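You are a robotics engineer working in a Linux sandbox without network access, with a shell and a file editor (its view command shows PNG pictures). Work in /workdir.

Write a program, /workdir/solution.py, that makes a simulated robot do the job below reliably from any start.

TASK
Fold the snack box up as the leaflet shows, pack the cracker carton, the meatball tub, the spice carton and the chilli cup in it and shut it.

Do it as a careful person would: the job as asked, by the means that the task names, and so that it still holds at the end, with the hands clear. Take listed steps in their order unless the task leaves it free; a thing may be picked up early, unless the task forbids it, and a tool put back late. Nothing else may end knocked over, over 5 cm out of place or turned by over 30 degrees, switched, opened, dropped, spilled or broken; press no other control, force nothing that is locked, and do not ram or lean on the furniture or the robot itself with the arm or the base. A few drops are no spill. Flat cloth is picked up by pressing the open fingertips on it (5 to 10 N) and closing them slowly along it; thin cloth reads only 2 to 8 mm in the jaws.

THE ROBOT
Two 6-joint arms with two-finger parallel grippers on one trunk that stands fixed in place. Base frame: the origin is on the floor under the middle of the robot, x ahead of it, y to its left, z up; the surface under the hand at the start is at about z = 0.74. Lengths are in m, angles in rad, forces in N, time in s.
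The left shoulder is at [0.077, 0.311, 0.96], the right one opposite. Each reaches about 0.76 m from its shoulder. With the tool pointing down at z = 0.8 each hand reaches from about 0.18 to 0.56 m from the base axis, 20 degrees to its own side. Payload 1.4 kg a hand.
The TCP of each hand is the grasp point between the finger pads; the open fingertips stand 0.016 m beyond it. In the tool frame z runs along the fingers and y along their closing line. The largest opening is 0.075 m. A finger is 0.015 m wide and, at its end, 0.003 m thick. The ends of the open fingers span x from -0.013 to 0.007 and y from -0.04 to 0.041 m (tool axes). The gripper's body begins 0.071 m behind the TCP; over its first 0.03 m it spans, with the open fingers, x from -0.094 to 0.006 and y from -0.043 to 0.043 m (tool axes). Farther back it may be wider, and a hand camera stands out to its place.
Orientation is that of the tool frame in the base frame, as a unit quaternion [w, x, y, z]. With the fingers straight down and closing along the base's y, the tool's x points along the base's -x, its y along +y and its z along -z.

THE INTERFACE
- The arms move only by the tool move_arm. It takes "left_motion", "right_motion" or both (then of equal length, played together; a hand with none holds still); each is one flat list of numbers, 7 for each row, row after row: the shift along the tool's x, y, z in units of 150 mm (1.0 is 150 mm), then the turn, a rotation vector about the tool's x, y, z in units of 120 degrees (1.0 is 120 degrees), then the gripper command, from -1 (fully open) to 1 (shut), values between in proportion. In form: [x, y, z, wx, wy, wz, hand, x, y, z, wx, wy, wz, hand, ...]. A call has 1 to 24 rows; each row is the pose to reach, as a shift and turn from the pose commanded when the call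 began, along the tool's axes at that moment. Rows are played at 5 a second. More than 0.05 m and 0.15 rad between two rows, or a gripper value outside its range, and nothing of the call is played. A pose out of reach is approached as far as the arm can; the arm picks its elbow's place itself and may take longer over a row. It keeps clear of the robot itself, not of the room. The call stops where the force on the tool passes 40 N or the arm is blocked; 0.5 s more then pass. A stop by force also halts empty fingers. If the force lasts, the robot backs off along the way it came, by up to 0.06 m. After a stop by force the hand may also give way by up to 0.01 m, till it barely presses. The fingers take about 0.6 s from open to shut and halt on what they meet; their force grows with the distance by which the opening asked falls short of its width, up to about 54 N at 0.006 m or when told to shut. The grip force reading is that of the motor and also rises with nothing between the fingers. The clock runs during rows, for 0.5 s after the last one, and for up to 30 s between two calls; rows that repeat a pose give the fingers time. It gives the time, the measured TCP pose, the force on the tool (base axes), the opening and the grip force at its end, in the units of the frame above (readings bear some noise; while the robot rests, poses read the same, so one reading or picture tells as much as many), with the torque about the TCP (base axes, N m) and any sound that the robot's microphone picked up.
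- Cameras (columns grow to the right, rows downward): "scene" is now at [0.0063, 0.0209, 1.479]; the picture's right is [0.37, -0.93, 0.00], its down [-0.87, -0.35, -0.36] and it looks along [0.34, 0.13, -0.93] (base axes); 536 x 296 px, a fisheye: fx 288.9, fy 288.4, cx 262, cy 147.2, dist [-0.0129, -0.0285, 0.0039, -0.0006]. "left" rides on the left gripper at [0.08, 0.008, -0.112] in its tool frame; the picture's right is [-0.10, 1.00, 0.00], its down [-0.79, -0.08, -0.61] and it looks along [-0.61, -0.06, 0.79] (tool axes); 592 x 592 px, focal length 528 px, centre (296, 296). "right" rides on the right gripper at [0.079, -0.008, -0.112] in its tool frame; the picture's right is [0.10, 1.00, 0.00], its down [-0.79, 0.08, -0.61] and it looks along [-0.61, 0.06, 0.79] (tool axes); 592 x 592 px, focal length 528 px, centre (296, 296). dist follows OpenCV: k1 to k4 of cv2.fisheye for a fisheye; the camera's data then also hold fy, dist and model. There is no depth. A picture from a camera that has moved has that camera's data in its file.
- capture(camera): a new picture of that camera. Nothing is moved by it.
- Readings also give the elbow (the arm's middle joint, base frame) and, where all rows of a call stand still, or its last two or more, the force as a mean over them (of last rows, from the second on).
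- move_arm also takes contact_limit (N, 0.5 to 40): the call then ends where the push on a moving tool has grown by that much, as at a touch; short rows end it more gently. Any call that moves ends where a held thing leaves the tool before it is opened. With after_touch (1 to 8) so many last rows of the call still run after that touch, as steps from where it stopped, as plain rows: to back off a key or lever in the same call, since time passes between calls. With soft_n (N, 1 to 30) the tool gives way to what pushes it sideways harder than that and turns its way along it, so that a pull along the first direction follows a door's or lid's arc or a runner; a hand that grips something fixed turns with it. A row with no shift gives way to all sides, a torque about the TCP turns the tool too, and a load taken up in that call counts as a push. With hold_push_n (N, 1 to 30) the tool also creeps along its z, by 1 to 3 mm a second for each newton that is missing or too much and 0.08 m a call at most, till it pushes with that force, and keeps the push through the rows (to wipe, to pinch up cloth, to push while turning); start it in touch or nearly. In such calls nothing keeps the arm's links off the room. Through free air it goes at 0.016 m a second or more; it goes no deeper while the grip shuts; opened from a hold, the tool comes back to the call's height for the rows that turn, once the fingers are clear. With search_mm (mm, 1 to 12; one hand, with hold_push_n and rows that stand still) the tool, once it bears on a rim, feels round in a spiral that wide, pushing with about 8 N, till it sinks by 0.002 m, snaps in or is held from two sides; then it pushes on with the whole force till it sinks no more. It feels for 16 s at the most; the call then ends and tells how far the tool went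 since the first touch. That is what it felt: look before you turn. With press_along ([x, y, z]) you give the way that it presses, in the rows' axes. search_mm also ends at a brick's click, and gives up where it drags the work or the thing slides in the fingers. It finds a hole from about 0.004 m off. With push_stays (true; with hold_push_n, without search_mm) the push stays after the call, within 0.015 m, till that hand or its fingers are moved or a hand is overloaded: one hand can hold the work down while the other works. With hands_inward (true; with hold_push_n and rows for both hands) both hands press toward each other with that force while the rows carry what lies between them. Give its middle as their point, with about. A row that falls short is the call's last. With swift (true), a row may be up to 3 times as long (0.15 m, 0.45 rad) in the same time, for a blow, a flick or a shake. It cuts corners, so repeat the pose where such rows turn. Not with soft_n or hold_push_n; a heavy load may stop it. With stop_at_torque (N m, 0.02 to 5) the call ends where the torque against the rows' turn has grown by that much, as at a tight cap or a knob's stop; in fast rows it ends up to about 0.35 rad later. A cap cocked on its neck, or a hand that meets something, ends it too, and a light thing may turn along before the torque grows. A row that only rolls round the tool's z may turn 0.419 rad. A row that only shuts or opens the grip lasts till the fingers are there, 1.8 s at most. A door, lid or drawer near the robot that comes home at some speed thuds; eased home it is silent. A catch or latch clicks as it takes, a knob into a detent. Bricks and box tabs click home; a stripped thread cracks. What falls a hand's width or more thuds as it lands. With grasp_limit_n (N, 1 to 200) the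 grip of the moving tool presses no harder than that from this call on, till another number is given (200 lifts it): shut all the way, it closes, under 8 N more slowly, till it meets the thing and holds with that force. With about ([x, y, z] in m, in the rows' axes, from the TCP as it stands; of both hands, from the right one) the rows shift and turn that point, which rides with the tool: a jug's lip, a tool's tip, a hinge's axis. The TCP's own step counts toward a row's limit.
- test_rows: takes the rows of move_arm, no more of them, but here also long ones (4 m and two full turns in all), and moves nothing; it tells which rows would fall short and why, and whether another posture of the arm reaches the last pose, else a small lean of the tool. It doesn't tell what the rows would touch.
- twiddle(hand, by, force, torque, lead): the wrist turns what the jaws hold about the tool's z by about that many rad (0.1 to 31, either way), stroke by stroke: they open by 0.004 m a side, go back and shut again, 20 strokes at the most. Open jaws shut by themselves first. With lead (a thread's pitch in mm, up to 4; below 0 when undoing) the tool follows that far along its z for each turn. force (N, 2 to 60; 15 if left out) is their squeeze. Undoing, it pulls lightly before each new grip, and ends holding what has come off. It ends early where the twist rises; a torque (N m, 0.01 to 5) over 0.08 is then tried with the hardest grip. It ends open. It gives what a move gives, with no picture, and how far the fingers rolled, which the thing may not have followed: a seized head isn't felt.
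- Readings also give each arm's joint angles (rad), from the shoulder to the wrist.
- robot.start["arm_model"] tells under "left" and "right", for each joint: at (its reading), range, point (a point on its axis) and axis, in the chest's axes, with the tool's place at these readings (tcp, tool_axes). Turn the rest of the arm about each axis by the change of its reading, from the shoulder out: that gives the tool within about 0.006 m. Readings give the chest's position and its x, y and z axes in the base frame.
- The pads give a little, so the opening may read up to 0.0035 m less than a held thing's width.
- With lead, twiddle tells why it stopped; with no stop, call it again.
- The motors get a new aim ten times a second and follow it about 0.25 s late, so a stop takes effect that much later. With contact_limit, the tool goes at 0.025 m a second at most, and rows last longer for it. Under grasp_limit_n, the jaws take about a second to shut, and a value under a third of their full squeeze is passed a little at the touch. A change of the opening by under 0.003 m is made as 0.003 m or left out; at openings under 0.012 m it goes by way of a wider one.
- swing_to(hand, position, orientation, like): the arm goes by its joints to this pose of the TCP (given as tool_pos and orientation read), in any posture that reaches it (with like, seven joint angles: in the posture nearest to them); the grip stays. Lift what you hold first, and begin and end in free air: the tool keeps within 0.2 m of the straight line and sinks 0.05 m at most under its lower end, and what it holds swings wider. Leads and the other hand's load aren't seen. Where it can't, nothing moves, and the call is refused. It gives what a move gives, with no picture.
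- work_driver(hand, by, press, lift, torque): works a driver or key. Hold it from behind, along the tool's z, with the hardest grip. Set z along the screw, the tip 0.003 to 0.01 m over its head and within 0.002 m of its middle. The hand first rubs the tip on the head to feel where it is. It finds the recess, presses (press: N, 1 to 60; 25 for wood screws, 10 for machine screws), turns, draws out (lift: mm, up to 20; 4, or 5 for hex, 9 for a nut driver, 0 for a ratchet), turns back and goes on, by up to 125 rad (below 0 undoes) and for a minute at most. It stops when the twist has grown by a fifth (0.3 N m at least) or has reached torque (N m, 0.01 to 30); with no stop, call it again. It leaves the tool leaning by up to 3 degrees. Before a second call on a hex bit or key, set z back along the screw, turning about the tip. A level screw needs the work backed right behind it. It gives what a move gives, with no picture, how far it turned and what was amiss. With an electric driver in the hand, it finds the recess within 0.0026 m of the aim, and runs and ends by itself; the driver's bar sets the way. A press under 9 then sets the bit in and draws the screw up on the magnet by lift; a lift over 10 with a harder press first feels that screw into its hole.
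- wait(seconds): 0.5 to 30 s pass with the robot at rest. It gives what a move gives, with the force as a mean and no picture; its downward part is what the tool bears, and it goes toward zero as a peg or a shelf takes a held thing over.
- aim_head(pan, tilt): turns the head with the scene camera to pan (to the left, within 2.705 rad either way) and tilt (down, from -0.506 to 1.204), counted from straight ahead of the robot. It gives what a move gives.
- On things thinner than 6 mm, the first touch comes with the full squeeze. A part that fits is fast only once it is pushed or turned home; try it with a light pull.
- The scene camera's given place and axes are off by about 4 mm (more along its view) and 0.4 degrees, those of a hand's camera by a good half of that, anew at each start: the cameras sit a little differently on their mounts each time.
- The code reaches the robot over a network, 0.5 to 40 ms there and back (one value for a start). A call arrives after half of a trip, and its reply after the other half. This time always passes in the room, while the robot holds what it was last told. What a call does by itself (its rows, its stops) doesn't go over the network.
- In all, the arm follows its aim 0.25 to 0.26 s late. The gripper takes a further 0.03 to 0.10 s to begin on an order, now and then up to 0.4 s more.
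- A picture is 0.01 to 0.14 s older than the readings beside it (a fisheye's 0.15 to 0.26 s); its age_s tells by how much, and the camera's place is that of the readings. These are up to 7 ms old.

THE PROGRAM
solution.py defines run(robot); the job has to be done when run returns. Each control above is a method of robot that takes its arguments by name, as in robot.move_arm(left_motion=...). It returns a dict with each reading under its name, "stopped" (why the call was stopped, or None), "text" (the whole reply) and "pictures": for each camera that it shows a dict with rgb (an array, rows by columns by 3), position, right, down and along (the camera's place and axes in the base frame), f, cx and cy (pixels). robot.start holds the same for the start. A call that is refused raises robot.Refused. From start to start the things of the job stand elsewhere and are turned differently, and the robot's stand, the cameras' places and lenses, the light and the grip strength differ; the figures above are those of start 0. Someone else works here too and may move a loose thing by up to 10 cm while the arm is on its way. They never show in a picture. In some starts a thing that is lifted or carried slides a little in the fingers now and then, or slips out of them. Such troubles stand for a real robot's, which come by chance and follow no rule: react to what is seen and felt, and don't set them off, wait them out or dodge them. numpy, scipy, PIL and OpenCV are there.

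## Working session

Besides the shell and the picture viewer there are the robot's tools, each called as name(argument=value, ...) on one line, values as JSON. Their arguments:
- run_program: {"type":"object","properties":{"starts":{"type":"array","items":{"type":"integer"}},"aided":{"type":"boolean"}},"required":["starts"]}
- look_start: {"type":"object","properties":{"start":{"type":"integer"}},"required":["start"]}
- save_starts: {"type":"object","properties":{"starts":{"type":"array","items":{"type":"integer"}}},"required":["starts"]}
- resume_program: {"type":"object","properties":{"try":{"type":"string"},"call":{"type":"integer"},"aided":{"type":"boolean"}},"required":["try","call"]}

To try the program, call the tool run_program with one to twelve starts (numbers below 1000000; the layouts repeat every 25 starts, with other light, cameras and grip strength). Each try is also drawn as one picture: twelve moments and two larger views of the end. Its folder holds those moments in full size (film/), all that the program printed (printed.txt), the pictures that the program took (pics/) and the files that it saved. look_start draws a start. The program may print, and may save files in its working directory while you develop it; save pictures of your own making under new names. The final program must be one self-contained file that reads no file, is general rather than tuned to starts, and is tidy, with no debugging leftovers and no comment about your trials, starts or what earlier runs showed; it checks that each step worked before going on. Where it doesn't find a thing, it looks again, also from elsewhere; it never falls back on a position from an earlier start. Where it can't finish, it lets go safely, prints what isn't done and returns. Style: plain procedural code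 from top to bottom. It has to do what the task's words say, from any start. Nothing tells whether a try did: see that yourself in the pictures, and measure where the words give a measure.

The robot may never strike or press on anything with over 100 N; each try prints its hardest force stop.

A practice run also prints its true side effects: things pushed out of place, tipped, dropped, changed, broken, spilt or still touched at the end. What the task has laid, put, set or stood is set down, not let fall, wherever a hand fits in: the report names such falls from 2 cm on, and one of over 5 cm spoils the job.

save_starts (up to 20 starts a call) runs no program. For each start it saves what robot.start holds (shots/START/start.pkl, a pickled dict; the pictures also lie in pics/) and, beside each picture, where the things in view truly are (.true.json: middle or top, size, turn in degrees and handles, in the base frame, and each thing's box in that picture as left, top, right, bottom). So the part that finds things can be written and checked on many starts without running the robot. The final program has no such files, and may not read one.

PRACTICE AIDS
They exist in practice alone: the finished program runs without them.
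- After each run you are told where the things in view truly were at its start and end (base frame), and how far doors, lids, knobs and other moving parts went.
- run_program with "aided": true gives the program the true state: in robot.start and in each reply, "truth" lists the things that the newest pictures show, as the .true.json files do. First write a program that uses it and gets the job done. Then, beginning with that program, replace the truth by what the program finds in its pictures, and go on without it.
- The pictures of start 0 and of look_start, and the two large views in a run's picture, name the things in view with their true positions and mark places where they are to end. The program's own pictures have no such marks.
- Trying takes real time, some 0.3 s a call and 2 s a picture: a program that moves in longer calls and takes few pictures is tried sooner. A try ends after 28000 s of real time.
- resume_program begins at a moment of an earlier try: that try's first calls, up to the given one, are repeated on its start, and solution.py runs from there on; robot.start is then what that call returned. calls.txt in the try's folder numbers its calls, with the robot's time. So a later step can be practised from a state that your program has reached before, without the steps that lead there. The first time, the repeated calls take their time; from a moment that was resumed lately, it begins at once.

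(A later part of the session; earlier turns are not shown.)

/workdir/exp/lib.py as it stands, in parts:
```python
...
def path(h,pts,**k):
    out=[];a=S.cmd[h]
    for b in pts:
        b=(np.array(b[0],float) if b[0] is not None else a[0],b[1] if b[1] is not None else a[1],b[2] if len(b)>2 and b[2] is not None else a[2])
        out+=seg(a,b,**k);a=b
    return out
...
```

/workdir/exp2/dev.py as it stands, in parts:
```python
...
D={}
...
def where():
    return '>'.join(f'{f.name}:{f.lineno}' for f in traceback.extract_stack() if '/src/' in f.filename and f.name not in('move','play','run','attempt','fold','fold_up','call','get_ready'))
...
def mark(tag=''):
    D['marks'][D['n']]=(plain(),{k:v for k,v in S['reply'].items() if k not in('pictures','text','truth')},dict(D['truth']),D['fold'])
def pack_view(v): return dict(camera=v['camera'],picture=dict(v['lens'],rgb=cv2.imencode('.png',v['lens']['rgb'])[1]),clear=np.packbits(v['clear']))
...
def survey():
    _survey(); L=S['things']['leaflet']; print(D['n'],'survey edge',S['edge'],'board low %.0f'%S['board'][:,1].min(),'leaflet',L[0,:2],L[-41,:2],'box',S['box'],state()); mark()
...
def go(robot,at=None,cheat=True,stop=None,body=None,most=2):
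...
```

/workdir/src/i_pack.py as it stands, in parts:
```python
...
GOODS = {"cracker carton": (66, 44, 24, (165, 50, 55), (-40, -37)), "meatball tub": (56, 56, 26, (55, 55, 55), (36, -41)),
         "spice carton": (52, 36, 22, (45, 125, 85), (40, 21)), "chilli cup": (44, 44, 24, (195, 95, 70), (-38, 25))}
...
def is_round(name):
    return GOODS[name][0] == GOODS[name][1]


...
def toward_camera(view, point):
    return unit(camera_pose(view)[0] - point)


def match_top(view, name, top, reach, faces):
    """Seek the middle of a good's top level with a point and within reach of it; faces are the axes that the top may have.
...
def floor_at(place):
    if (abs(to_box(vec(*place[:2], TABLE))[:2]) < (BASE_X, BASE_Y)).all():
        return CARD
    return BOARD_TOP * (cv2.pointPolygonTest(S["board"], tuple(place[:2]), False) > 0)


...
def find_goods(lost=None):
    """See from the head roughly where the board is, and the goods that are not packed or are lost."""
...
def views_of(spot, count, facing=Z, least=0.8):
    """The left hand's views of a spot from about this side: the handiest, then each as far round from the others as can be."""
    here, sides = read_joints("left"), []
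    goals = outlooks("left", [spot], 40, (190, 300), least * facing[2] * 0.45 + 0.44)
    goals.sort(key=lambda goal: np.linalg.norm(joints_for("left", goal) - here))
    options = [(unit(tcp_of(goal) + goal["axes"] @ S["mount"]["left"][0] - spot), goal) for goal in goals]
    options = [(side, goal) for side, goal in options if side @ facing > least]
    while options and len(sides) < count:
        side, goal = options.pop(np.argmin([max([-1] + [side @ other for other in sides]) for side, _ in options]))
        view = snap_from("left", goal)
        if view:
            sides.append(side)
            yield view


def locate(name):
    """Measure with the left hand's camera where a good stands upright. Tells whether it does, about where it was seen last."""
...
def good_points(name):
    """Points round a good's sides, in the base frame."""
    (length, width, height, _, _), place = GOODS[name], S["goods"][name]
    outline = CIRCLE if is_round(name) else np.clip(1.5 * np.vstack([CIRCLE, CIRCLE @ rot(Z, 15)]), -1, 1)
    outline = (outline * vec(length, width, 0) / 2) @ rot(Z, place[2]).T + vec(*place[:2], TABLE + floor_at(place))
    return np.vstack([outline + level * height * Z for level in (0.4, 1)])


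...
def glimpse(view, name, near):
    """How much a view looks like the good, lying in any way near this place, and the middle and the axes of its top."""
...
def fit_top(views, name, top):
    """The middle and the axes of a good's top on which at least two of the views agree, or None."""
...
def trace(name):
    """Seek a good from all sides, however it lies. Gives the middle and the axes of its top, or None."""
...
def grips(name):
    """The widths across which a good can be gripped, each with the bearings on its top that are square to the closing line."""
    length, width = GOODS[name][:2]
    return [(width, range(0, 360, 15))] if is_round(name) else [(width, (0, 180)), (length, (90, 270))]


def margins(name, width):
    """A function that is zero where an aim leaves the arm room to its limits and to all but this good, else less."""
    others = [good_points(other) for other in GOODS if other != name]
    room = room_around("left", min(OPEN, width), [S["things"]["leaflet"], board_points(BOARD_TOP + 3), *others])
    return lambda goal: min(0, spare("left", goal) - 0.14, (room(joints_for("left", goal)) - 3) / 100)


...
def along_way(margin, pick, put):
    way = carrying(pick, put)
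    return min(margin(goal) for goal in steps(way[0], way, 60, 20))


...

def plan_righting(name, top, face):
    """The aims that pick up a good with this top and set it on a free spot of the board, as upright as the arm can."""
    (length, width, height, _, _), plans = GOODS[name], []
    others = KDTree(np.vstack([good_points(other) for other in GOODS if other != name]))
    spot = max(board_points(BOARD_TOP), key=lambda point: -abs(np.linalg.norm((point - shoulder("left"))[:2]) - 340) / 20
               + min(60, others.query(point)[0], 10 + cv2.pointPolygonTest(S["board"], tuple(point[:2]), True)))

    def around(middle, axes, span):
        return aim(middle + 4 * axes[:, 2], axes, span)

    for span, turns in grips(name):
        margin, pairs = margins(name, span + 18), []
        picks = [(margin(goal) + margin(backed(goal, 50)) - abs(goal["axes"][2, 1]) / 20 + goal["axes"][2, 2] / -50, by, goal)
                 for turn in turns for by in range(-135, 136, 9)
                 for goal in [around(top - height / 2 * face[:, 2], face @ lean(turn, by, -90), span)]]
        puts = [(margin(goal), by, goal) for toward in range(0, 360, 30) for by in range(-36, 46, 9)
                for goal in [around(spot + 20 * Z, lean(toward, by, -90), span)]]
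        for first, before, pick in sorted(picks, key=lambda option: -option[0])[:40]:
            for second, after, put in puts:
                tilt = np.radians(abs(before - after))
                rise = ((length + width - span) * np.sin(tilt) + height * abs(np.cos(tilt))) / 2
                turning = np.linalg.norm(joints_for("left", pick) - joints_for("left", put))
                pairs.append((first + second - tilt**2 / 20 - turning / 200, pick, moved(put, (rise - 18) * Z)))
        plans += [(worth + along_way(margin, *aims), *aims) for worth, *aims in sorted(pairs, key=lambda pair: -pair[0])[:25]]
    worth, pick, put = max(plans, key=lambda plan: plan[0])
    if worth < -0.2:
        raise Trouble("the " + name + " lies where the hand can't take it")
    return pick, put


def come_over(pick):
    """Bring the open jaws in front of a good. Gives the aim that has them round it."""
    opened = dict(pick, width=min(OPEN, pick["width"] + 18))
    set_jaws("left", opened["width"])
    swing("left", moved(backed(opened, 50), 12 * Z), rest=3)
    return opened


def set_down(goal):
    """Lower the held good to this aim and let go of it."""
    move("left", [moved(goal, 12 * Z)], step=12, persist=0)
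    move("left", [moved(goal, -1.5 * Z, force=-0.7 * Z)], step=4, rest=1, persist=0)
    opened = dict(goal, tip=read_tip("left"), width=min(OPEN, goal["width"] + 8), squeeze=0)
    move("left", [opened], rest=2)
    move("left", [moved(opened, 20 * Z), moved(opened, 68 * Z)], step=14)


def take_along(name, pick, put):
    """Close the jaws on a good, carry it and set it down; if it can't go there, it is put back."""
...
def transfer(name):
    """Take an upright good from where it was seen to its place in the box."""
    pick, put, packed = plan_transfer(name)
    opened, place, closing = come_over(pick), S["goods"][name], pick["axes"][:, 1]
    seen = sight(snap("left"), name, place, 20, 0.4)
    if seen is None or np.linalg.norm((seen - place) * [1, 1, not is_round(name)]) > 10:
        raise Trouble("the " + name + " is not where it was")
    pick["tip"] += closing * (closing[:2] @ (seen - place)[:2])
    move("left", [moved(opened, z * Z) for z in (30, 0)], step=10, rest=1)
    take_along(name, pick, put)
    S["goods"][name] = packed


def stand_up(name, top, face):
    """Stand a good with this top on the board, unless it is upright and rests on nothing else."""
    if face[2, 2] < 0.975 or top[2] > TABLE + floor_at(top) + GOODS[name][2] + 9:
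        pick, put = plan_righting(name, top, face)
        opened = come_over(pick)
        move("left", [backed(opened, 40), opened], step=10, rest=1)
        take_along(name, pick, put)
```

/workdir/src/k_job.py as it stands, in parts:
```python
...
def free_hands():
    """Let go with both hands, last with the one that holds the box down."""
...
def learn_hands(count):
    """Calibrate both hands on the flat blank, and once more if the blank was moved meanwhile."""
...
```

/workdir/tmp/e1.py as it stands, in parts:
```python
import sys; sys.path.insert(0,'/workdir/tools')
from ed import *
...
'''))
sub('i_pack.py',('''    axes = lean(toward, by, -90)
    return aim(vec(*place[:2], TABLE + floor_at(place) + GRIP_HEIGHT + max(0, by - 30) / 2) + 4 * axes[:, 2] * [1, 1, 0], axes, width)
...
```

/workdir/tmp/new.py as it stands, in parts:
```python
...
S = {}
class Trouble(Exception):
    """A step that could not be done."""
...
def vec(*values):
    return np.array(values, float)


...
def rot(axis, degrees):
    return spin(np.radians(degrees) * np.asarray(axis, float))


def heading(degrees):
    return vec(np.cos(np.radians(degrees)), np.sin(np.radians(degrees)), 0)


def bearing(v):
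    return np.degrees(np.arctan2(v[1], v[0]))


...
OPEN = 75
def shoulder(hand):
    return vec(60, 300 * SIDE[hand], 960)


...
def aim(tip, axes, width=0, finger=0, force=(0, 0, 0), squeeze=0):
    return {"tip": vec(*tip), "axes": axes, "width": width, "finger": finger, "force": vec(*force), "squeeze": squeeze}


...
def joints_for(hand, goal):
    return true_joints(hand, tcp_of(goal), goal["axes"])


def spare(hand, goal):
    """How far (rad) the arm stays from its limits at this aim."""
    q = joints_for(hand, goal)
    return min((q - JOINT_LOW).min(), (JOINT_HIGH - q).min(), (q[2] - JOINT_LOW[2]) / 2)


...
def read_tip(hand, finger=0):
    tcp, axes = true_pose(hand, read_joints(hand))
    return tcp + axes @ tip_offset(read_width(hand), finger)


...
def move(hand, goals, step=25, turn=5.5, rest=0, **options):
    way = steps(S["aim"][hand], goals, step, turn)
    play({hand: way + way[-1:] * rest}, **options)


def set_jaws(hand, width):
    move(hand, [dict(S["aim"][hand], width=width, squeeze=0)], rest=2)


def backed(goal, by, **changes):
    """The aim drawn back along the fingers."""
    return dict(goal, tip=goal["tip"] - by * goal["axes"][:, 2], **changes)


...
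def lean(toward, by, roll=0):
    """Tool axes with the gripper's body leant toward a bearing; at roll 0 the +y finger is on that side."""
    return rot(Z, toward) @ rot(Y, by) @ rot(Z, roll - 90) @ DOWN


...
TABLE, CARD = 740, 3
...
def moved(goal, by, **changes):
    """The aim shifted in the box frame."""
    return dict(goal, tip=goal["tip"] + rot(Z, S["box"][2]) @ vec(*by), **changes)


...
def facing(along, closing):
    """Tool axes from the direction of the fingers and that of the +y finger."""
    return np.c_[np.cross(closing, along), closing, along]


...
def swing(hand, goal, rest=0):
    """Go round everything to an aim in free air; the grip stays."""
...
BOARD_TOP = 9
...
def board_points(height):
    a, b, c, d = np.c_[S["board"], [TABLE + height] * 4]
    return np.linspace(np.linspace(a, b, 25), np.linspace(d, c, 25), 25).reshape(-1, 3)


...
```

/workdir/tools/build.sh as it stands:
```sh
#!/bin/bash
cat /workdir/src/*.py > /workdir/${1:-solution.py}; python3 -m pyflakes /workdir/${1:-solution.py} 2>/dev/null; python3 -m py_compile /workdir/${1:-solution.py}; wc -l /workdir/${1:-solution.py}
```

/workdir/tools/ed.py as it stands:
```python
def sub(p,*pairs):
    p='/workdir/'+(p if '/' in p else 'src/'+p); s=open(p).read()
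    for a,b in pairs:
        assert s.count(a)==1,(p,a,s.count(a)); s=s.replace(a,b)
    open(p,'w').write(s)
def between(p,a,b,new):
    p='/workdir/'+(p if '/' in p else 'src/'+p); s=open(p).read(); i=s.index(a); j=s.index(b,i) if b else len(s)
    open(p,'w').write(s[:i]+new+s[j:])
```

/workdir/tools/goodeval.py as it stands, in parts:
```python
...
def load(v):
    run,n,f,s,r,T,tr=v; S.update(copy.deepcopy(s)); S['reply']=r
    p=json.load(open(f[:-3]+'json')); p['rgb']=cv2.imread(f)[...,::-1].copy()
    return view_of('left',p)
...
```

```bash
cd /workdir && python3 - <<'E'
import sys; sys.path.insert(0,'/workdir/tools')
from ed import *
sub('i_pack.py',('''[spot], 40, (190, 300), least * facing[2] * 0.45 + 0.44)''','''[spot], 60, (190, 300), 0.55)'''))
between('i_pack.py','def plan_righting','def set_down','''def free_spot(name):
    """A handy point of the board with no other good near it."""
    others = KDTree(np.vstack([good_points(other) for other in GOODS if other != name]))

    def worth(point):
        room = min(60, others.query(point)[0], 10 + cv2.pointPolygonTest(S["board"], tuple(point[:2]), True))
        return room - abs(np.linalg.norm((point - shoulder("left"))[:2]) - 340) / 20

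    return max(board_points(BOARD_TOP), key=worth)


def plan_righting(name, top, face):
    """The aims that pick up a good with this top and set it on the board so nearly upright that it comes to stand."""
    (length, width, height, _, _), spot, plans = GOODS[name], free_spot(name), []
    for span, turns in grips(name):
        margin, pairs = margins(name, span + 18), []

        def options(middle, frame, towards, leans):
            goals = [(by, aim(middle + 4 * axes[:, 2], axes, span)) for toward in towards for by in leans
                     for axes in [frame @ lean(toward, by, -90)]]
            rated = [(min(margin(goal), margin(backed(goal, 50))), by, goal) for by, goal in goals]
            return [(room, by, goal, joints_for("left", goal)) for room, by, goal in rated if room > -0.07]

        puts = options(spot + 22 * Z, np.eye(3), range(0, 360, 30), range(-36, 46, 9))
        for first, before, pick, start in options(top - height / 2 * face[:, 2], face, turns, range(-135, 136, 9)):
            for second, after, put, end in puts:
                tilt = np.radians(abs(before - after))
                rise = ((length + width - span) * np.sin(tilt) + height * abs(np.cos(tilt))) / 2
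                awkward = tilt**2 + abs(pick["axes"][2, 1]) + 0.4 * pick["axes"][2, 2] + np.linalg.norm(end - start) / 10
                pairs.append((first + second - awkward / 20, pick, dict(put, tip=put["tip"] + (rise - 21) * Z)))
        for worth, pick, put in sorted(pairs, key=lambda pair: -pair[0])[:40]:
            plans.append((worth + margin(put) + along_way(margin, pick, put), pick, put))
    if not plans:
        raise Trouble("the " + name + " lies where the hand can't take it")
    return max(plans, key=lambda plan: plan[0])[1:]


def opened(goal, by=18):
    return dict(goal, width=min(OPEN, goal["width"] + by), squeeze=0)


def come_to(pick):
    """Bring the open jaws in front of the good that this aim grips."""
    set_jaws("left", opened(pick)["width"])
    swing("left", moved(backed(opened(pick), 50), 12 * Z), rest=3)


''')
sub('i_pack.py',('''    opened = dict(goal, tip=read_tip("left"), width=min(OPEN, goal["width"] + 8), squeeze=0)
    move("left", [opened], rest=2)
    move("left", [moved(opened, 20 * Z), moved(opened, 68 * Z)], step=14)''','''    loose = opened(dict(goal, tip=read_tip("left")), 8)
    move("left", [loose], rest=2)
    move("left", [moved(loose, 20 * Z), moved(loose, 68 * Z)], step=14)'''),
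('''    opened, place, closing = come_over(pick), S["goods"][name], pick["axes"][:, 1]
''','''    place, closing = S["goods"][name], pick["axes"][:, 1]
    come_to(pick)
'''),('moved(opened, z * Z) for','moved(opened(pick), z * Z) for'),
('''        opened = come_over(pick)
        move("left", [backed(opened, 40), opened], step=10, rest=1)''','''        come_to(pick)
        move("left", [backed(opened(pick), 40), opened(pick)], step=10, rest=1)'''))
E
tools/build.sh tmp/new.py; awk 'length>130' src/*.py; grep -n "opened" src/[a-h]*.py src/[jk]*.py
python3 tools/goodviews.py 104 108 109 110 111 127
cat > tools/fall1.py <<'E'
import sys; sys.path[:0]=['/workdir/tools']
from goodeval import *
np.set_printoptions(precision=2)
name='chilli cup'; vs=[v for v in V if v[0]=='127_start1009' and v[1]>=915]; W={}
for v in vs:
    view=W[v[1]]=load(v); t=time.time()
    s,top,face=glimpse(view,name,vec(400,240,0)); print(v[1],'%.2f'%s,top,face[:,2],'ray',toward_camera(view,top),'%.1fs'%(time.time()-t))
print(v[5][name],S['gauge'])
for ks in ((915,917,925),(915,917,925,927,929),):
    t=time.time(); print(fit_top([W[k] for k in ks],name,vec(415,225,775)),time.time()-t)
E
python3 tools/fall1.py
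```

```text
2299 /workdir/tmp/new.py
754
915 0.42 [374.4  318.4  780.05] [0.84 0.22 0.5 ] ray [-0.16  0.17  0.97] 0.7s
917 0.44 [378.4  321.6  780.05] [0.87 0.   0.5 ] ray [-0.07  0.19  0.98] 0.7s
921 -1.71 [342.4  274.4  773.01] [-1.    0.    0.09] ray [-0.14 -0.85  0.5 ] 0.7s
923 -1.71 [288.8  128.8  780.05] [-0.84  0.22  0.5 ] ray [ 0.14 -0.6   0.79] 0.7s
925 0.46 [330.4  225.6  773.01] [ 0.7  -0.7   0.09] ray [ 0.18 -0.37  0.91] 0.7s
927 0.44 [324.   173.6  780.05] [-0.87  0.    0.5 ] ray [ 0.4  -0.36  0.85] 0.9s
929 0.46 [383.2  180.8  773.01] [ 0.96 -0.26  0.09] ray [ 0.26 -0.12  0.96] 0.9s
931 -0.00 [436.8  223.2  773.01] [-0.7  -0.7   0.09] ray [-0.06 -0.47  0.88] 0.9s
933 -0.00 [414.4  348.8  773.01] [1.   0.   0.09] ray [ 0.07 -0.41  0.91] 0.8s
935 0.28 [396.   349.6  773.01] [1.   0.   0.09] ray [ 0.31 -0.37  0.88] 0.8s
937 0.40 [379.2  274.4  780.05] [0.87 0.   0.5 ] ray [-0.02 -0.25  0.97] 0.9s
939 0.42 [374.4  266.4  780.05] [-0.87  0.    0.5 ] ray [0.11 0.42 0.9 ] 0.8s
941 -1.32 [413.6  154.4  780.78] [-0.13  0.48  0.87] ray [-0.21 -0.34  0.91] 0.7s
943 -1.30 [418.4  130.4  773.01] [-1.    0.    0.09] ray [-0.45 -0.23  0.86] 0.7s
945 0.40 [372.8  183.2  780.05] [ 0.84 -0.22  0.5 ] ray [-0.13 -0.53  0.84] 0.7s
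947 0.40 [310.4  129.6  780.05] [-0.84  0.22  0.5 ] ray [ 0.24 -0.28  0.93] 0.7s
{'name': 'chilli cup', 'centre': [0.417, 0.222, 0.77], 'size': [0.044, 0.044, 0.024], 'yaw': 135.0, 'tilt': 81, 'foot_top_z': [0.737, 0.802]} [ 7.17 -2.29 -0.23]
None 4.699073791503906
None 7.853151321411133
```

```bash
cd /workdir && cat > exp2/fall.py <<'E'
"tip goods over on purpose (flat box), then recover them"
import dev,os
from dev import *
g=dev
def truth(name):
    t=D['truth'][name]; return vec(*t['centre'])*1000+vec(*S.get('gauge',vec(0,0,0))[:2],0),t['tilt']
REC=[]
_gl=g.glimpse
def glimpse(view,name,near):
    s,top,face=r=_gl(view,name,near); c,tilt=truth(name)
    print(D['n'],'glimpse %.2f'%s,'off %.0f'%np.linalg.norm(top-GOODS[name][2]/2*face[:,2]-c),'n',(100*face[:,2]).round(),'ray',(100*toward_camera(view,c)).round()); return r
g.glimpse=glimpse
_ft=g.fit_top
def fit_top(views,name,top):
    r=_ft(views,name,top); c,tilt=truth(name)
    if r: print(D['n'],'fit err',r[0]-GOODS[name][2]/2*r[1][:,2]-c,'tilt %.0f/%d'%(np.degrees(np.arccos(r[1][2,2])),tilt),'toward %.0f'%bearing(r[1][:,2]),[round(float(match_top(v,name,r[0],3,[r[1]])[0][0]),2) for v in views])
    else: print(D['n'],'fit none',len(views))
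    return r
g.fit_top=fit_top
_sn=g.snap
def snap(camera):
    v=_sn(camera)
    if camera=='left' and 'trace' in where():
        REC.append((D['n'],D.get('case'),pack_view(v),{k:copy.deepcopy(S[k]) for k in('errors','mount','box','board','angles','lens','gauge') if k in S},{k:x for k,x in S['reply'].items() if k.startswith(('left_','right_'))},{n:D['truth'].get(n) for n in GOODS}))
    return v
g.snap=snap
_pr=g.plan_righting
def plan_righting(name,top,face):
    t=time.time(); pick,put=_pr(name,top,face); n=put['axes']@pick['axes'].T@face[:,2]
    print('  plan span',pick['width'],'tool',(100*pick['axes'][:,2]).round(),'->',(100*put['axes'][:,2]).round(),'left tilt %.0f'%np.degrees(np.arccos(n[2].clip(-1,1))),'margins %.2f %.2f %.2f'%(margins(name,pick['width']+18)(pick),margins(name,pick['width']+18)(put),along_way(margins(name,pick['width']+18),pick,put)),'%.0fs'%(time.time()-t)); return pick,put
g.plan_righting=plan_righting
def upset(name,mode,rng):
    l,w,h=GOODS[name][:3]; place=S['goods'][name]; mid=vec(*place[:2],TABLE+floor_at(place)+h/2); B=board_points(BOARD_TOP)
    others=KDTree(np.vstack([good_points(o) for o in GOODS if o!=name]))
    for _ in range(6000):
        span,turns=grips(name)[int(rng.random()<0.2 and not is_round(name))]; turn=rng.choice(turns)
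        before,after=[(-33,45),(45,-33)][rng.integers(2)] if mode=='side' else (30,30)
        ax=rot(Z,place[2])@lean(turn,before,-90); pick=aim(mid+4*ax[:,2]+3*Z,ax,span)
        if spare('left',pick)<0.1: continue
        if mode=='side':
            spot=B[rng.integers(len(B))]+vec(0,-rng.uniform(0,60),0); spot[2]=TABLE+floor_at(spot)+(l+w-span)/2+5
            if others.query(spot)[0]<45 or abs(cv2.pointPolygonTest(S['board'],tuple(spot[:2]),True))<25: continue
        elif mode=='stack':
            o=rng.choice([o for o in GOODS if o!=name]); spot=vec(*S['goods'][o][:2],TABLE+9+26+h/2+12)+heading(rng.uniform(0,360))*rng.uniform(10,38)
        else:
            i=rng.integers(4); t=rng.uniform(.1,.9); spot=vec(*(t*S['board'][i]+(1-t)*S['board'][i-1]+rng.normal(0,8,2)),TABLE+70)
            if others.query(spot-50*Z)[0]<40: continue
        ax=lean(rng.uniform(0,360),after,-90); put=aim(spot+4*ax[:,2],ax,span)
        if spare('left',put)<0.1: continue
        m=margins(name,span+18)
        if min(m(pick),m(backed(pick,50)),m(put))>-0.05 and along_way(m,pick,put)>-0.05: break
    else: return False
    come_to(pick); move("left", [backed(opened(pick), 40), opened(pick)], step=10, rest=1); g.take_along(name,pick,put); return True
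def body(count=8):
    g.survey(); g.learn_hands(6); g.find_goods(); rng=np.random.default_rng(int(abs(S['box'][0])*1000))
    for name in GOODS: g.locate(name)
    mark()
    for k in range(count):
        name=list(GOODS)[(k+rng.integers(2))%4]; mode=rng.choice(['side']*4+['stack','stack','edge']); D['case']=(k,name,mode)
        try:
            if D['truth'][name]['tilt']>8 or not g.locate(name) or not upset(name,mode,rng): print('CASE skip',name,mode); continue
        except Trouble as e:
            print('CASE upset failed',name,mode,e); free_hands(); continue
        snap('scene'); c,tilt=truth(name); print('\nCASE',k,D['n'],name,mode,'at',c.round(),'tilt',tilt); t0=time.time(); ok=False
        for r in range(3):
            try:
                pose=g.trace(name)
                if not pose: break
                g.stand_up(name,*pose)
                if g.locate(name): ok=True; break
            except Trouble as e:
                print('  trouble',e); free_hands()
        c2,tilt2=truth(name); print('RESULT',name[:3],mode,'tilt',tilt,'z%.0f'%(c[2]-740),'->','OK' if ok else 'LOST','tilt',tilt2,'z%.0f'%(c2[2]-740),'rounds',r+1,'%.0fs'%(time.time()-t0))
        pickle.dump(REC,open('rec.pkl','wb'))
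        if mode=='stack':
            for o in GOODS:
                if o!=name: g.locate(o)
def run(robot): dev.go(robot,body=body,cheat=False)
E
cat > solution.py <<'E'
import sys; sys.path.insert(0,'/workdir/exp2')
from fall import run
E
python3 -c "import solution"
```

```text
(no output)
```

run_program(starts=[2,5,9,15,18,22], aided=true)

```text
start 2: the program ran to its end; ended at 1674 s after 602 calls; force stops 0; side effects: none; picture: runs/128_start2/film.png
truly, at the start (base frame, m): snack box middle [0.458, -0.087, 0.741], turned -168.0 degrees; cracker carton middle [0.523, 0.216, 0.761], turned -153.0 degrees; snack box inside top [0.458, -0.088, 0.743], turned -168.0 degrees; meatball tub middle [0.483, 0.426, 0.762], turned -153.0 degrees; spice carton middle [0.542, 0.31, 0.76], turned -153.0 degrees; chilli cup middle [0.445, 0.334, 0.761], turned -153.0 degrees; snack box right front ear middle [0.322, -0.006, 0.741], turned to -0.0 degrees (shut 90.0, open 0.0); snack box right side middle [0.344, -0.111, 0.741], turned to 0.0 degrees (shut 90.0, open 0.0); snack box front wall middle [0.436, 0.017, 0.741], turned to -0.0 degrees (shut 90.0, open 0.0); snack box wall top middle [0.43, 0.044, 0.741], turned to -0.0 degrees (shut 90.0, open 0.0); snack box inner wall middle [0.424, 0.071, 0.741], turned to 0.0 degrees (shut 90.0, open 0.0); goods board middle [0.497, 0.321, 0.746], turned -153.0 degrees; snack box right back ear middle [0.367, -0.214, 0.741], turned to 0.0 degrees (shut 90.0, open 0.0); snack box back wall middle [0.48, -0.191, 0.741], turned to -0.0 degrees (shut 90.0, open 0.0); snack box left front ear middle [0.549, 0.043, 0.741], turned to -0.0 degrees (shut 90.0, open 0.0); snack box left side middle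 [0.572, -0.062, 0.741], turned to 0.0 degrees (shut 90.0, open 0.0)
truly, at the end (base frame, m): snack box middle [0.458, -0.087, 0.741], turned -168.0 degrees; cracker carton middle [0.328, 0.353, 0.752], turned -102.0 degrees; snack box inside top [0.458, -0.088, 0.743], turned -168.0 degrees; meatball tub middle [0.458, 0.296, 0.775], turned 4.0 degrees; spice carton middle [0.536, 0.276, 0.775], turned 27.0 degrees; chilli cup middle [0.445, 0.337, 0.761], turned -151.0 degrees; snack box inner wall middle [0.424, 0.071, 0.741], turned to 0.0 degrees (shut 90.0, open 0.0); snack box wall top middle [0.43, 0.044, 0.741], turned to -0.0 degrees (shut 90.0, open 0.0); snack box left front ear middle [0.549, 0.043, 0.741], turned to -0.0 degrees (shut 90.0, open 0.0); snack box front wall middle [0.436, 0.017, 0.741], turned to -0.0 degrees (shut 90.0, open 0.0); goods board middle [0.497, 0.321, 0.746], turned -153.0 degrees; snack box right front ear middle [0.322, -0.006, 0.741], turned to -0.0 degrees (shut 90.0, open 0.0); snack box left side middle [0.572, -0.062, 0.741], turned to 0.0 degrees (shut 90.0, open 0.0); snack box right side middle [0.344, -0.111, 0.741], turned to 0.0 degrees (shut 90.0, open 0.0); snack box left back ear middle [0.594, -0.166, 0.741], turned to 0.0 degrees (shut 90.0, open 0.0); snack box back wall middle [0.48, -0.191, 0.741], turned to -0.0 degrees (shut 90.0, open 0.0)
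truly, parts that move: snack box right front ear turns from 90 (shut) to 0 (open) degrees: -0 at the start, -0 to -0 on the way, -0 at the end; snack box right side turns from 90 (shut) to 0 (open) degrees: 0 at the start, 0 to 0 on the way, 0 at the end; snack box front wall turns from 90 (shut) to 0 (open) degrees: -0 at the start, -0 to -0 on the way, -0 at the end; snack box wall top turns from 90 (shut) to 0 (open) degrees: -0 at the start, -0 to -0 on the way, -0 at the end; snack box inner wall turns from 90 (shut) to 0 (open) degrees: 0 at the start, 0 to 0 on the way, 0 at the end; snack box right back ear turns from 90 (shut) to 0 (open) degrees: 0 at the start, 0 to 0 on the way, 0 at the end; snack box back wall turns from 90 (shut) to 0 (open) degrees: -0 at the start, -0 to -0 on the way, -0 at the end; snack box left front ear turns from 90 (shut) to 0 (open) degrees: -0 at the start, -0 to -0 on the way, -0 at the end

start 5: the program ran to its end; ended at 1277 s after 510 calls; force stops 0; side effects: snack crackers on the floor; snack crackers was dropped, not set down; cracker carton was let fall 79 cm into its place; picture: runs/128_start5/film.png
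truly, at the start (base frame, m): snack box middle [0.527, -0.183, 0.741], turned 151.0 degrees; cracker carton middle [0.509, 0.14, 0.761], turned 173.0 degrees; snack box inside top [0.527, -0.184, 0.743], turned 151.0 degrees; meatball tub middle [0.593, 0.336, 0.762], turned 173.0 degrees; spice carton middle [0.578, 0.207, 0.76], turned 173.0 degrees; chilli cup middle [0.511, 0.281, 0.761], turned 173.0 degrees; snack box right side middle [0.426, -0.127, 0.741], turned to 0.0 degrees (shut 90.0, open 0.0); snack box right back ear middle [0.375, -0.219, 0.741], turned to 0.0 degrees (shut 90.0, open 0.0); snack box right front ear middle [0.478, -0.033, 0.741], turned to -0.0 degrees (shut 90.0, open 0.0); snack box right lid wing middle [0.333, -0.316, 0.741], turned to 0.0 degrees (shut 90.0, open 0.0); snack box back wall middle [0.476, -0.276, 0.741], turned to -0.0 degrees (shut 90.0, open 0.0); snack box front wall middle [0.579, -0.09, 0.741], turned to -0.0 degrees (shut 90.0, open 0.0); snack box wall top middle [0.592, -0.065, 0.741], turned to -0.0 degrees (shut 90.0, open 0.0); snack box inner wall middle [0.606, -0.041, 0.741], turned to 0.0 degrees (shut 90.0, open 0.0); snack box lid middle [0.427, -0.364, 0.741], turned to 0.0 degrees (shut 90.0, open 0.0); snack box left side middle [0.629, -0.239, 0.741], turned to 0.0 degrees (shut 90.0, open 0.0)
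truly, at the end (base frame, m): snack box middle [0.527, -0.183, 0.741], turned 151.0 degrees; cracker carton middle [0.197, 0.123, 0.012], turned 57.0 degrees; snack box inside top [0.527, -0.184, 0.743], turned 151.0 degrees; meatball tub middle [0.534, 0.357, 0.775], turned 176.0 degrees; spice carton middle [0.552, 0.203, 0.767], turned 145.0 degrees; chilli cup middle [0.512, 0.075, 0.76], turned 117.0 degrees; snack box right front ear middle [0.478, -0.033, 0.741], turned to -0.0 degrees (shut 90.0, open 0.0); snack box right side middle [0.426, -0.127, 0.741], turned to 0.0 degrees (shut 90.0, open 0.0); goods board middle [0.547, 0.241, 0.746], turned 173.0 degrees; snack box lid flap middle [0.38, -0.449, 0.741], turned to 0.0 degrees (shut 90.0, open 0.0); snack box right back ear middle [0.375, -0.219, 0.741], turned to 0.0 degrees (shut 90.0, open 0.0); snack box right lid wing middle [0.333, -0.316, 0.741], turned to 0.0 degrees (shut 90.0, open 0.0); snack box lid middle [0.427, -0.364, 0.741], turned to 0.0 degrees (shut 90.0, open 0.0)
truly, parts that move: snack box right side turns from 90 (shut) to 0 (open) degrees: 0 at the start, 0 to 0 on the way, 0 at the end; snack box right back ear turns from 90 (shut) to 0 (open) degrees: 0 at the start, 0 to 0 on the way, 0 at the end; snack box right front ear turns from 90 (shut) to 0 (open) degrees: -0 at the start, -0 to -0 on the way, -0 at the end; snack box right lid wing turns from 90 (shut) to 0 (open) degrees: 0 at the start, 0 to 0 on the way, 0 at the end; snack box back wall turns from 90 (shut) to 0 (open) degrees: -0 at the start, -0 to -0 on the way, -0 at the end; snack box front wall turns from 90 (shut) to 0 (open) degrees: -0 at the start, -0 to -0 on the way, -0 at the end; snack box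 wall top turns from 90 (shut) to 0 (open) degrees: -0 at the start, -0 to -0 on the way, -0 at the end; snack box inner wall turns from 90 (shut) to 0 (open) degrees: 0 at the start, 0 to 0 on the way, 0 at the end

start 9: the program ran to its end; ended at 1254 s after 500 calls; force stops 0; side effects: spice carton was let fall 3 cm into its place; picture: runs/128_start9/film.png
truly, at the start (base frame, m): snack box middle [0.341, -0.143, 0.741], turned -165.0 degrees; cracker carton middle [0.435, 0.145, 0.761], turned 178.0 degrees; snack box inside top [0.341, -0.145, 0.743], turned -165.0 degrees; meatball tub middle [0.502, 0.348, 0.762], turned 178.0 degrees; spice carton middle [0.498, 0.218, 0.76], turned 178.0 degrees; chilli cup middle [0.425, 0.285, 0.761], turned 178.0 degrees; goods board middle [0.464, 0.249, 0.746], turned 178.0 degrees; snack box front wall middle [0.313, -0.04, 0.741], turned to -0.0 degrees (shut 90.0, open 0.0); snack box wall top middle [0.306, -0.013, 0.741], turned to -0.0 degrees (shut 90.0, open 0.0); snack box inner wall middle [0.299, 0.013, 0.741], turned to 0.0 degrees (shut 90.0, open 0.0); snack box right front ear middle [0.201, -0.069, 0.741], turned to -0.0 degrees (shut 90.0, open 0.0); snack box right side middle [0.229, -0.173, 0.741], turned to 0.0 degrees (shut 90.0, open 0.0); snack box left front ear middle [0.425, -0.009, 0.741], turned to -0.0 degrees (shut 90.0, open 0.0); snack box left side middle [0.453, -0.113, 0.741], turned to 0.0 degrees (shut 90.0, open 0.0); snack box back wall middle [0.368, -0.246, 0.741], turned to -0.0 degrees (shut 90.0, open 0.0); snack box right back ear middle [0.256, -0.275, 0.741], turned to 0.0 degrees (shut 90.0, open 0.0)
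truly, at the end (base frame, m): snack box middle [0.341, -0.143, 0.742], turned -165.0 degrees; cracker carton middle [0.457, 0.138, 0.771], turned 98.0 degrees; snack box inside top [0.341, -0.145, 0.743], turned -165.0 degrees; meatball tub middle [0.411, 0.362, 0.775], turned 177.0 degrees; spice carton middle [0.389, 0.304, 0.763], turned -154.0 degrees; chilli cup middle [0.481, 0.032, 0.761], turned -84.0 degrees; goods board middle [0.464, 0.249, 0.746], turned 178.0 degrees; snack box right lid wing middle [0.293, -0.374, 0.741], turned to 0.0 degrees (shut 90.0, open 0.0); snack box inner wall middle [0.299, 0.013, 0.741], turned to 0.0 degrees (shut 90.0, open 0.0); snack box left front ear middle [0.425, -0.009, 0.741], turned to -0.0 degrees (shut 90.0, open 0.0); snack box lid flap middle [0.42, -0.436, 0.741], turned to 0.0 degrees (shut 90.0, open 0.0); snack box wall top middle [0.306, -0.013, 0.741], turned to 0.0 degrees (shut 90.0, open 0.0); snack box front wall middle [0.313, -0.04, 0.742], turned to 0.0 degrees (shut 90.0, open 0.0); snack box lid middle [0.395, -0.343, 0.741], turned to 0.0 degrees (shut 90.0, open 0.0); snack box right back ear middle [0.256, -0.275, 0.742], turned to 0.0 degrees (shut 90.0, open 0.0)
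truly, parts that move: snack box front wall turns from 90 (shut) to 0 (open) degrees: -0 at the start, -0 to -0 on the way, 0 at the end; snack box wall top turns from 90 (shut) to 0 (open) degrees: -0 at the start, -0 to -0 on the way, 0 at the end; snack box inner wall turns from 90 (shut) to 0 (open) degrees: 0 at the start, 0 to 0 on the way, 0 at the end; snack box right front ear turns from 90 (shut) to 0 (open) degrees: -0 at the start, -0 to -0 on the way, 0 at the end; snack box right side turns from 90 (shut) to 0 (open) degrees: 0 at the start, 0 to 0 on the way, -0 at the end; snack box left front ear turns from 90 (shut) to 0 (open) degrees: -0 at the start, -0 to -0 on the way, -0 at the end; snack box left side turns from 90 (shut) to 0 (open) degrees: 0 at the start, 0 to 0 on the way, -0 at the end; snack box back wall turns from 90 (shut) to 0 (open) degrees: -0 at the start, -0 to -0 on the way, -0 at the end

start 15: the program ran to its end; ended at 1534 s after 530 calls; force stops 0; side effects: none; picture: runs/128_start15/film.png
truly, at the start (base frame, m): snack box middle [0.413, -0.307, 0.741], turned 157.0 degrees; cracker carton middle [0.474, -0.013, 0.761], turned -169.0 degrees; snack box inside top [0.412, -0.308, 0.743], turned 157.0 degrees; meatball tub middle [0.495, 0.199, 0.762], turned -169.0 degrees; spice carton middle [0.519, 0.072, 0.76], turned -169.0 degrees; chilli cup middle [0.433, 0.122, 0.761], turned -169.0 degrees; snack box right side middle [0.306, -0.262, 0.741], turned to 0.0 degrees (shut 90.0, open 0.0); snack box right front ear middle [0.348, -0.163, 0.741], turned to -0.0 degrees (shut 90.0, open 0.0); snack box right back ear middle [0.265, -0.359, 0.741], turned to 0.0 degrees (shut 90.0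, open 0.0); snack box front wall middle [0.454, -0.209, 0.741], turned to -0.0 degrees (shut 90.0, open 0.0); snack box wall top middle [0.465, -0.183, 0.741], turned to -0.0 degrees (shut 90.0, open 0.0); snack box inner wall middle [0.476, -0.158, 0.741], turned to 0.0 degrees (shut 90.0, open 0.0); snack box back wall middle [0.372, -0.405, 0.741], turned to -0.0 degrees (shut 90.0, open 0.0); snack box left side middle [0.52, -0.352, 0.741], turned to 0.0 degrees (shut 90.0, open 0.0); snack box right lid wing middle [0.234, -0.46, 0.741], turned to 0.0 degrees (shut 90.0, open 0.0); snack box left front ear middle [0.562, -0.253, 0.741], turned to -0.0 degrees (shut 90.0, open 0.0)
truly, at the end (base frame, m): snack box middle [0.413, -0.307, 0.741], turned 157.0 degrees; cracker carton middle [0.581, 0.211, 0.773], turned 21.0 degrees; snack box inside top [0.412, -0.308, 0.743], turned 157.0 degrees; meatball tub middle [0.494, 0.199, 0.762], turned -169.0 degrees; spice carton middle [0.419, 0.191, 0.775], turned 65.0 degrees; chilli cup middle [0.516, 0.237, 0.77], turned -61.0 degrees; snack box lid flap middle [0.295, -0.587, 0.741], turned to 0.0 degrees (shut 90.0, open 0.0); snack box right lid wing middle [0.234, -0.46, 0.741], turned to 0.0 degrees (shut 90.0, open 0.0); snack box lid middle [0.333, -0.498, 0.741], turned to 0.0 degrees (shut 90.0, open 0.0); snack box left lid wing middle [0.429, -0.542, 0.741], turned to 0.0 degrees (shut 90.0, open 0.0); snack box right back ear middle [0.265, -0.359, 0.741], turned to 0.0 degrees (shut 90.0, open 0.0); snack box back wall middle [0.372, -0.405, 0.741], turned to -0.0 degrees (shut 90.0, open 0.0); snack box left back ear middle [0.479, -0.449, 0.741], turned to 0.0 degrees (shut 90.0, open 0.0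); goods board middle [0.479, 0.095, 0.746], turned -169.0 degrees; snack box right side middle [0.306, -0.262, 0.741], turned to 0.0 degrees (shut 90.0, open 0.0)
truly, parts that move: snack box right side turns from 90 (shut) to 0 (open) degrees: 0 at the start, 0 to 0 on the way, 0 at the end; snack box right front ear turns from 90 (shut) to 0 (open) degrees: -0 at the start, -0 to -0 on the way, -0 at the end; snack box right back ear turns from 90 (shut) to 0 (open) degrees: 0 at the start, 0 to 0 on the way, 0 at the end; snack box front wall turns from 90 (shut) to 0 (open) degrees: -0 at the start, -0 to -0 on the way, -0 at the end; snack box wall top turns from 90 (shut) to 0 (open) degrees: -0 at the start, -0 to -0 on the way, -0 at the end; snack box inner wall turns from 90 (shut) to 0 (open) degrees: 0 at the start, 0 to 0 on the way, 0 at the end; snack box back wall turns from 90 (shut) to 0 (open) degrees: -0 at the start, -0 to -0 on the way, -0 at the end; snack box left side turns from 90 (shut) to 0 (open) degrees: 0 at the start, 0 to 0 on the way, 0 at the end

start 18: the program ran to its end; ended at 1618 s after 561 calls; force stops 0; side effects: none; picture: runs/128_start18/film.png
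truly, at the start (base frame, m): snack box middle [0.496, -0.228, 0.741], turned 167.0 degrees; cracker carton middle [0.488, 0.103, 0.761], turned 96.0 degrees; snack box inside top [0.495, -0.23, 0.743], turned 167.0 degrees; meatball tub middle [0.698, 0.064, 0.762], turned 96.0 degrees; spice carton middle [0.569, 0.051, 0.76], turned 96.0 degrees; chilli cup middle [0.626, 0.133, 0.761], turned 96.0 degrees; snack box right side middle [0.382, -0.203, 0.741], turned to 0.0 degrees (shut 90.0, open 0.0); snack box right front ear middle [0.406, -0.098, 0.741], turned to -0.0 degrees (shut 90.0, open 0.0); snack box right back ear middle [0.36, -0.307, 0.741], turned to 0.0 degrees (shut 90.0, open 0.0); snack box front wall middle [0.519, -0.125, 0.741], turned to -0.0 degrees (shut 90.0, open 0.0); snack box wall top middle [0.525, -0.098, 0.741], turned to -0.0 degrees (shut 90.0, open 0.0); snack box back wall middle [0.473, -0.332, 0.741], turned to -0.0 degrees (shut 90.0, open 0.0); snack box inner wall middle [0.531, -0.071, 0.741], turned to 0.0 degrees (shut 90.0, open 0.0); snack box right lid wing middle [0.347, -0.411, 0.741], turned to 0.0 degrees (shut 90.0, open 0.0); snack box left side middle [0.609, -0.254, 0.741], turned to 0.0 degrees (shut 90.0, open 0.0); snack box lid middle [0.451, -0.431, 0.741], turned to 0.0 degrees (shut 90.0, open 0.0)
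truly, at the end (base frame, m): snack box middle [0.496, -0.228, 0.742], turned 167.0 degrees; cracker carton middle [0.515, 0.045, 0.782], turned -60.0 degrees; snack box inside top [0.495, -0.23, 0.743], turned 167.0 degrees; spice carton middle [0.464, -0.05, 0.754], turned -52.0 degrees; chilli cup middle [0.581, 0.094, 0.77], turned -44.0 degrees; goods board middle [0.595, 0.089, 0.746], turned 96.0 degrees; snack box inner wall middle [0.531, -0.071, 0.742], turned to -0.0 degrees (shut 90.0, open 0.0); snack box wall top middle [0.525, -0.098, 0.742], turned to -0.0 degrees (shut 90.0, open 0.0); snack box front wall middle [0.519, -0.125, 0.742], turned to -0.0 degrees (shut 90.0, open 0.0); snack box left front ear middle [0.632, -0.149, 0.742], turned to -0.0 degrees (shut 90.0, open 0.0); snack box right front ear middle [0.406, -0.098, 0.742], turned to 0.0 degrees (shut 90.0, open 0.0); snack box left side middle [0.609, -0.254, 0.742], turned to -0.0 degrees (shut 90.0, open 0.0); snack box right side middle [0.382, -0.203, 0.742], turned to -0.0 degrees (shut 90.0, open 0.0); snack box right lid wing middle [0.347, -0.411, 0.741], turned to 0.0 degrees (shut 90.0, open 0.0); snack box lid flap middle [0.43, -0.525, 0.742], turned to 0.0 degrees (shut 90.0, open 0.0); snack box back wall middle [0.473, -0.332, 0.742], turned to 0.0 degrees (shut 90.0, open 0.0)
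truly, parts that move: snack box right side turns from 90 (shut) to 0 (open) degrees: 0 at the start, 0 to 0 on the way, -0 at the end; snack box right front ear turns from 90 (shut) to 0 (open) degrees: -0 at the start, -0 to -0 on the way, 0 at the end; snack box right back ear turns from 90 (shut) to 0 (open) degrees: 0 at the start, 0 to 0 on the way, 0 at the end; snack box front wall turns from 90 (shut) to 0 (open) degrees: -0 at the start, -0 to -0 on the way, -0 at the end; snack box wall top turns from 90 (shut) to 0 (open) degrees: -0 at the start, -0 to -0 on the way, -0 at the end; snack box back wall turns from 90 (shut) to 0 (open) degrees: -0 at the start, -0 to -0 on the way, 0 at the end; snack box inner wall turns from 90 (shut) to 0 (open) degrees: 0 at the start, 0 to 0 on the way, -0 at the end; snack box right lid wing turns from 90 (shut) to 0 (open) degrees: 0 at the start, 0 to 0 on the way, 0 at the end

start 22: the program ran to its end; ended at 885 s after 325 calls; force stops 0; side effects: none; picture: runs/128_start22/film.png
truly, at the start (base frame, m): snack box middle [0.485, -0.117, 0.741], turned 167.0 degrees; cracker carton middle [0.507, 0.205, 0.761], turned 142.0 degrees; meatball tub middle [0.681, 0.329, 0.762], turned 142.0 degrees; spice carton middle [0.6, 0.227, 0.76], turned 142.0 degrees; chilli cup middle [0.582, 0.325, 0.761], turned 142.0 degrees; snack box right side middle [0.372, -0.091, 0.741], turned to 0.0 degrees (shut 90.0, open 0.0); snack box right front ear middle [0.396, 0.014, 0.741], turned to -0.0 degrees (shut 90.0, open 0.0); snack box right back ear middle [0.349, -0.194, 0.741], turned to 0.0 degrees (shut 90.0, open 0.0); snack box front wall middle [0.509, -0.013, 0.741], turned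 to -0.0 degrees (shut 90.0, open 0.0); snack box wall top middle [0.515, 0.014, 0.741], turned to -0.0 degrees (shut 90.0, open 0.0); snack box inner wall middle [0.522, 0.041, 0.741], turned to -0.0 degrees (shut 90.0, open 0.0); snack box back wall middle [0.462, -0.22, 0.741], turned to -0.0 degrees (shut 90.0, open 0.0); snack box right lid wing middle [0.335, -0.298, 0.741], turned to 0.0 degrees (shut 90.0, open 0.0); snack box lid middle [0.439, -0.319, 0.741], turned to 0.0 degrees (shut 90.0, open 0.0); snack box left side middle [0.599, -0.143, 0.741], turned to 0.0 degrees (shut 90.0, open 0.0); snack box left front ear middle [0.623, -0.038, 0.741], turned to -0.0 degrees (shut 90.0, open 0.0)
truly, at the end (base frame, m): snack box middle [0.485, -0.117, 0.741], turned 167.0 degrees; cracker carton middle [0.489, 0.211, 0.771], turned 177.0 degrees; snack box inside top [0.485, -0.118, 0.743], turned 167.0 degrees; meatball tub middle [0.681, 0.329, 0.762], turned 142.0 degrees; spice carton middle [0.6, 0.227, 0.76], turned 142.0 degrees; chilli cup middle [0.578, 0.322, 0.761], turned -171.0 degrees; goods board middle [0.591, 0.272, 0.746], turned 142.0 degrees; snack box inner wall middle [0.522, 0.041, 0.741], turned to -0.0 degrees (shut 90.0, open 0.0); snack box wall top middle [0.515, 0.014, 0.741], turned to -0.0 degrees (shut 90.0, open 0.0); snack box front wall middle [0.509, -0.013, 0.741], turned to -0.0 degrees (shut 90.0, open 0.0); snack box left front ear middle [0.623, -0.038, 0.741], turned to -0.0 degrees (shut 90.0, open 0.0); snack box right front ear middle [0.396, 0.014, 0.741], turned to -0.0 degrees (shut 90.0, open 0.0); snack box left side middle [0.599, -0.143, 0.741], turned to 0.0 degrees (shut 90.0, open 0.0); snack box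 right side middle [0.372, -0.091, 0.741], turned to 0.0 degrees (shut 90.0, open 0.0); snack box lid flap middle [0.418, -0.413, 0.741], turned to 0.0 degrees (shut 90.0, open 0.0); snack box leaflet middle [0.755, -0.137, 0.873], turned -90.0 degrees
truly, parts that move: snack box right side turns from 90 (shut) to 0 (open) degrees: 0 at the start, 0 to 0 on the way, 0 at the end; snack box right front ear turns from 90 (shut) to 0 (open) degrees: -0 at the start, -0 to -0 on the way, -0 at the end; snack box right back ear turns from 90 (shut) to 0 (open) degrees: 0 at the start, 0 to 0 on the way, 0 at the end; snack box front wall turns from 90 (shut) to 0 (open) degrees: -0 at the start, -0 to -0 on the way, -0 at the end; snack box wall top turns from 90 (shut) to 0 (open) degrees: -0 at the start, -0 to -0 on the way, -0 at the end; snack box inner wall turns from 90 (shut) to 0 (open) degrees: -0 at the start, -0 to -0 on the way, -0 at the end; snack box back wall turns from 90 (shut) to 0 (open) degrees: -0 at the start, -0 to -0 on the way, -0 at the end; snack box right lid wing turns from 90 (shut) to 0 (open) degrees: 0 at the start, 0 to 0 on the way, 0 at the end
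```

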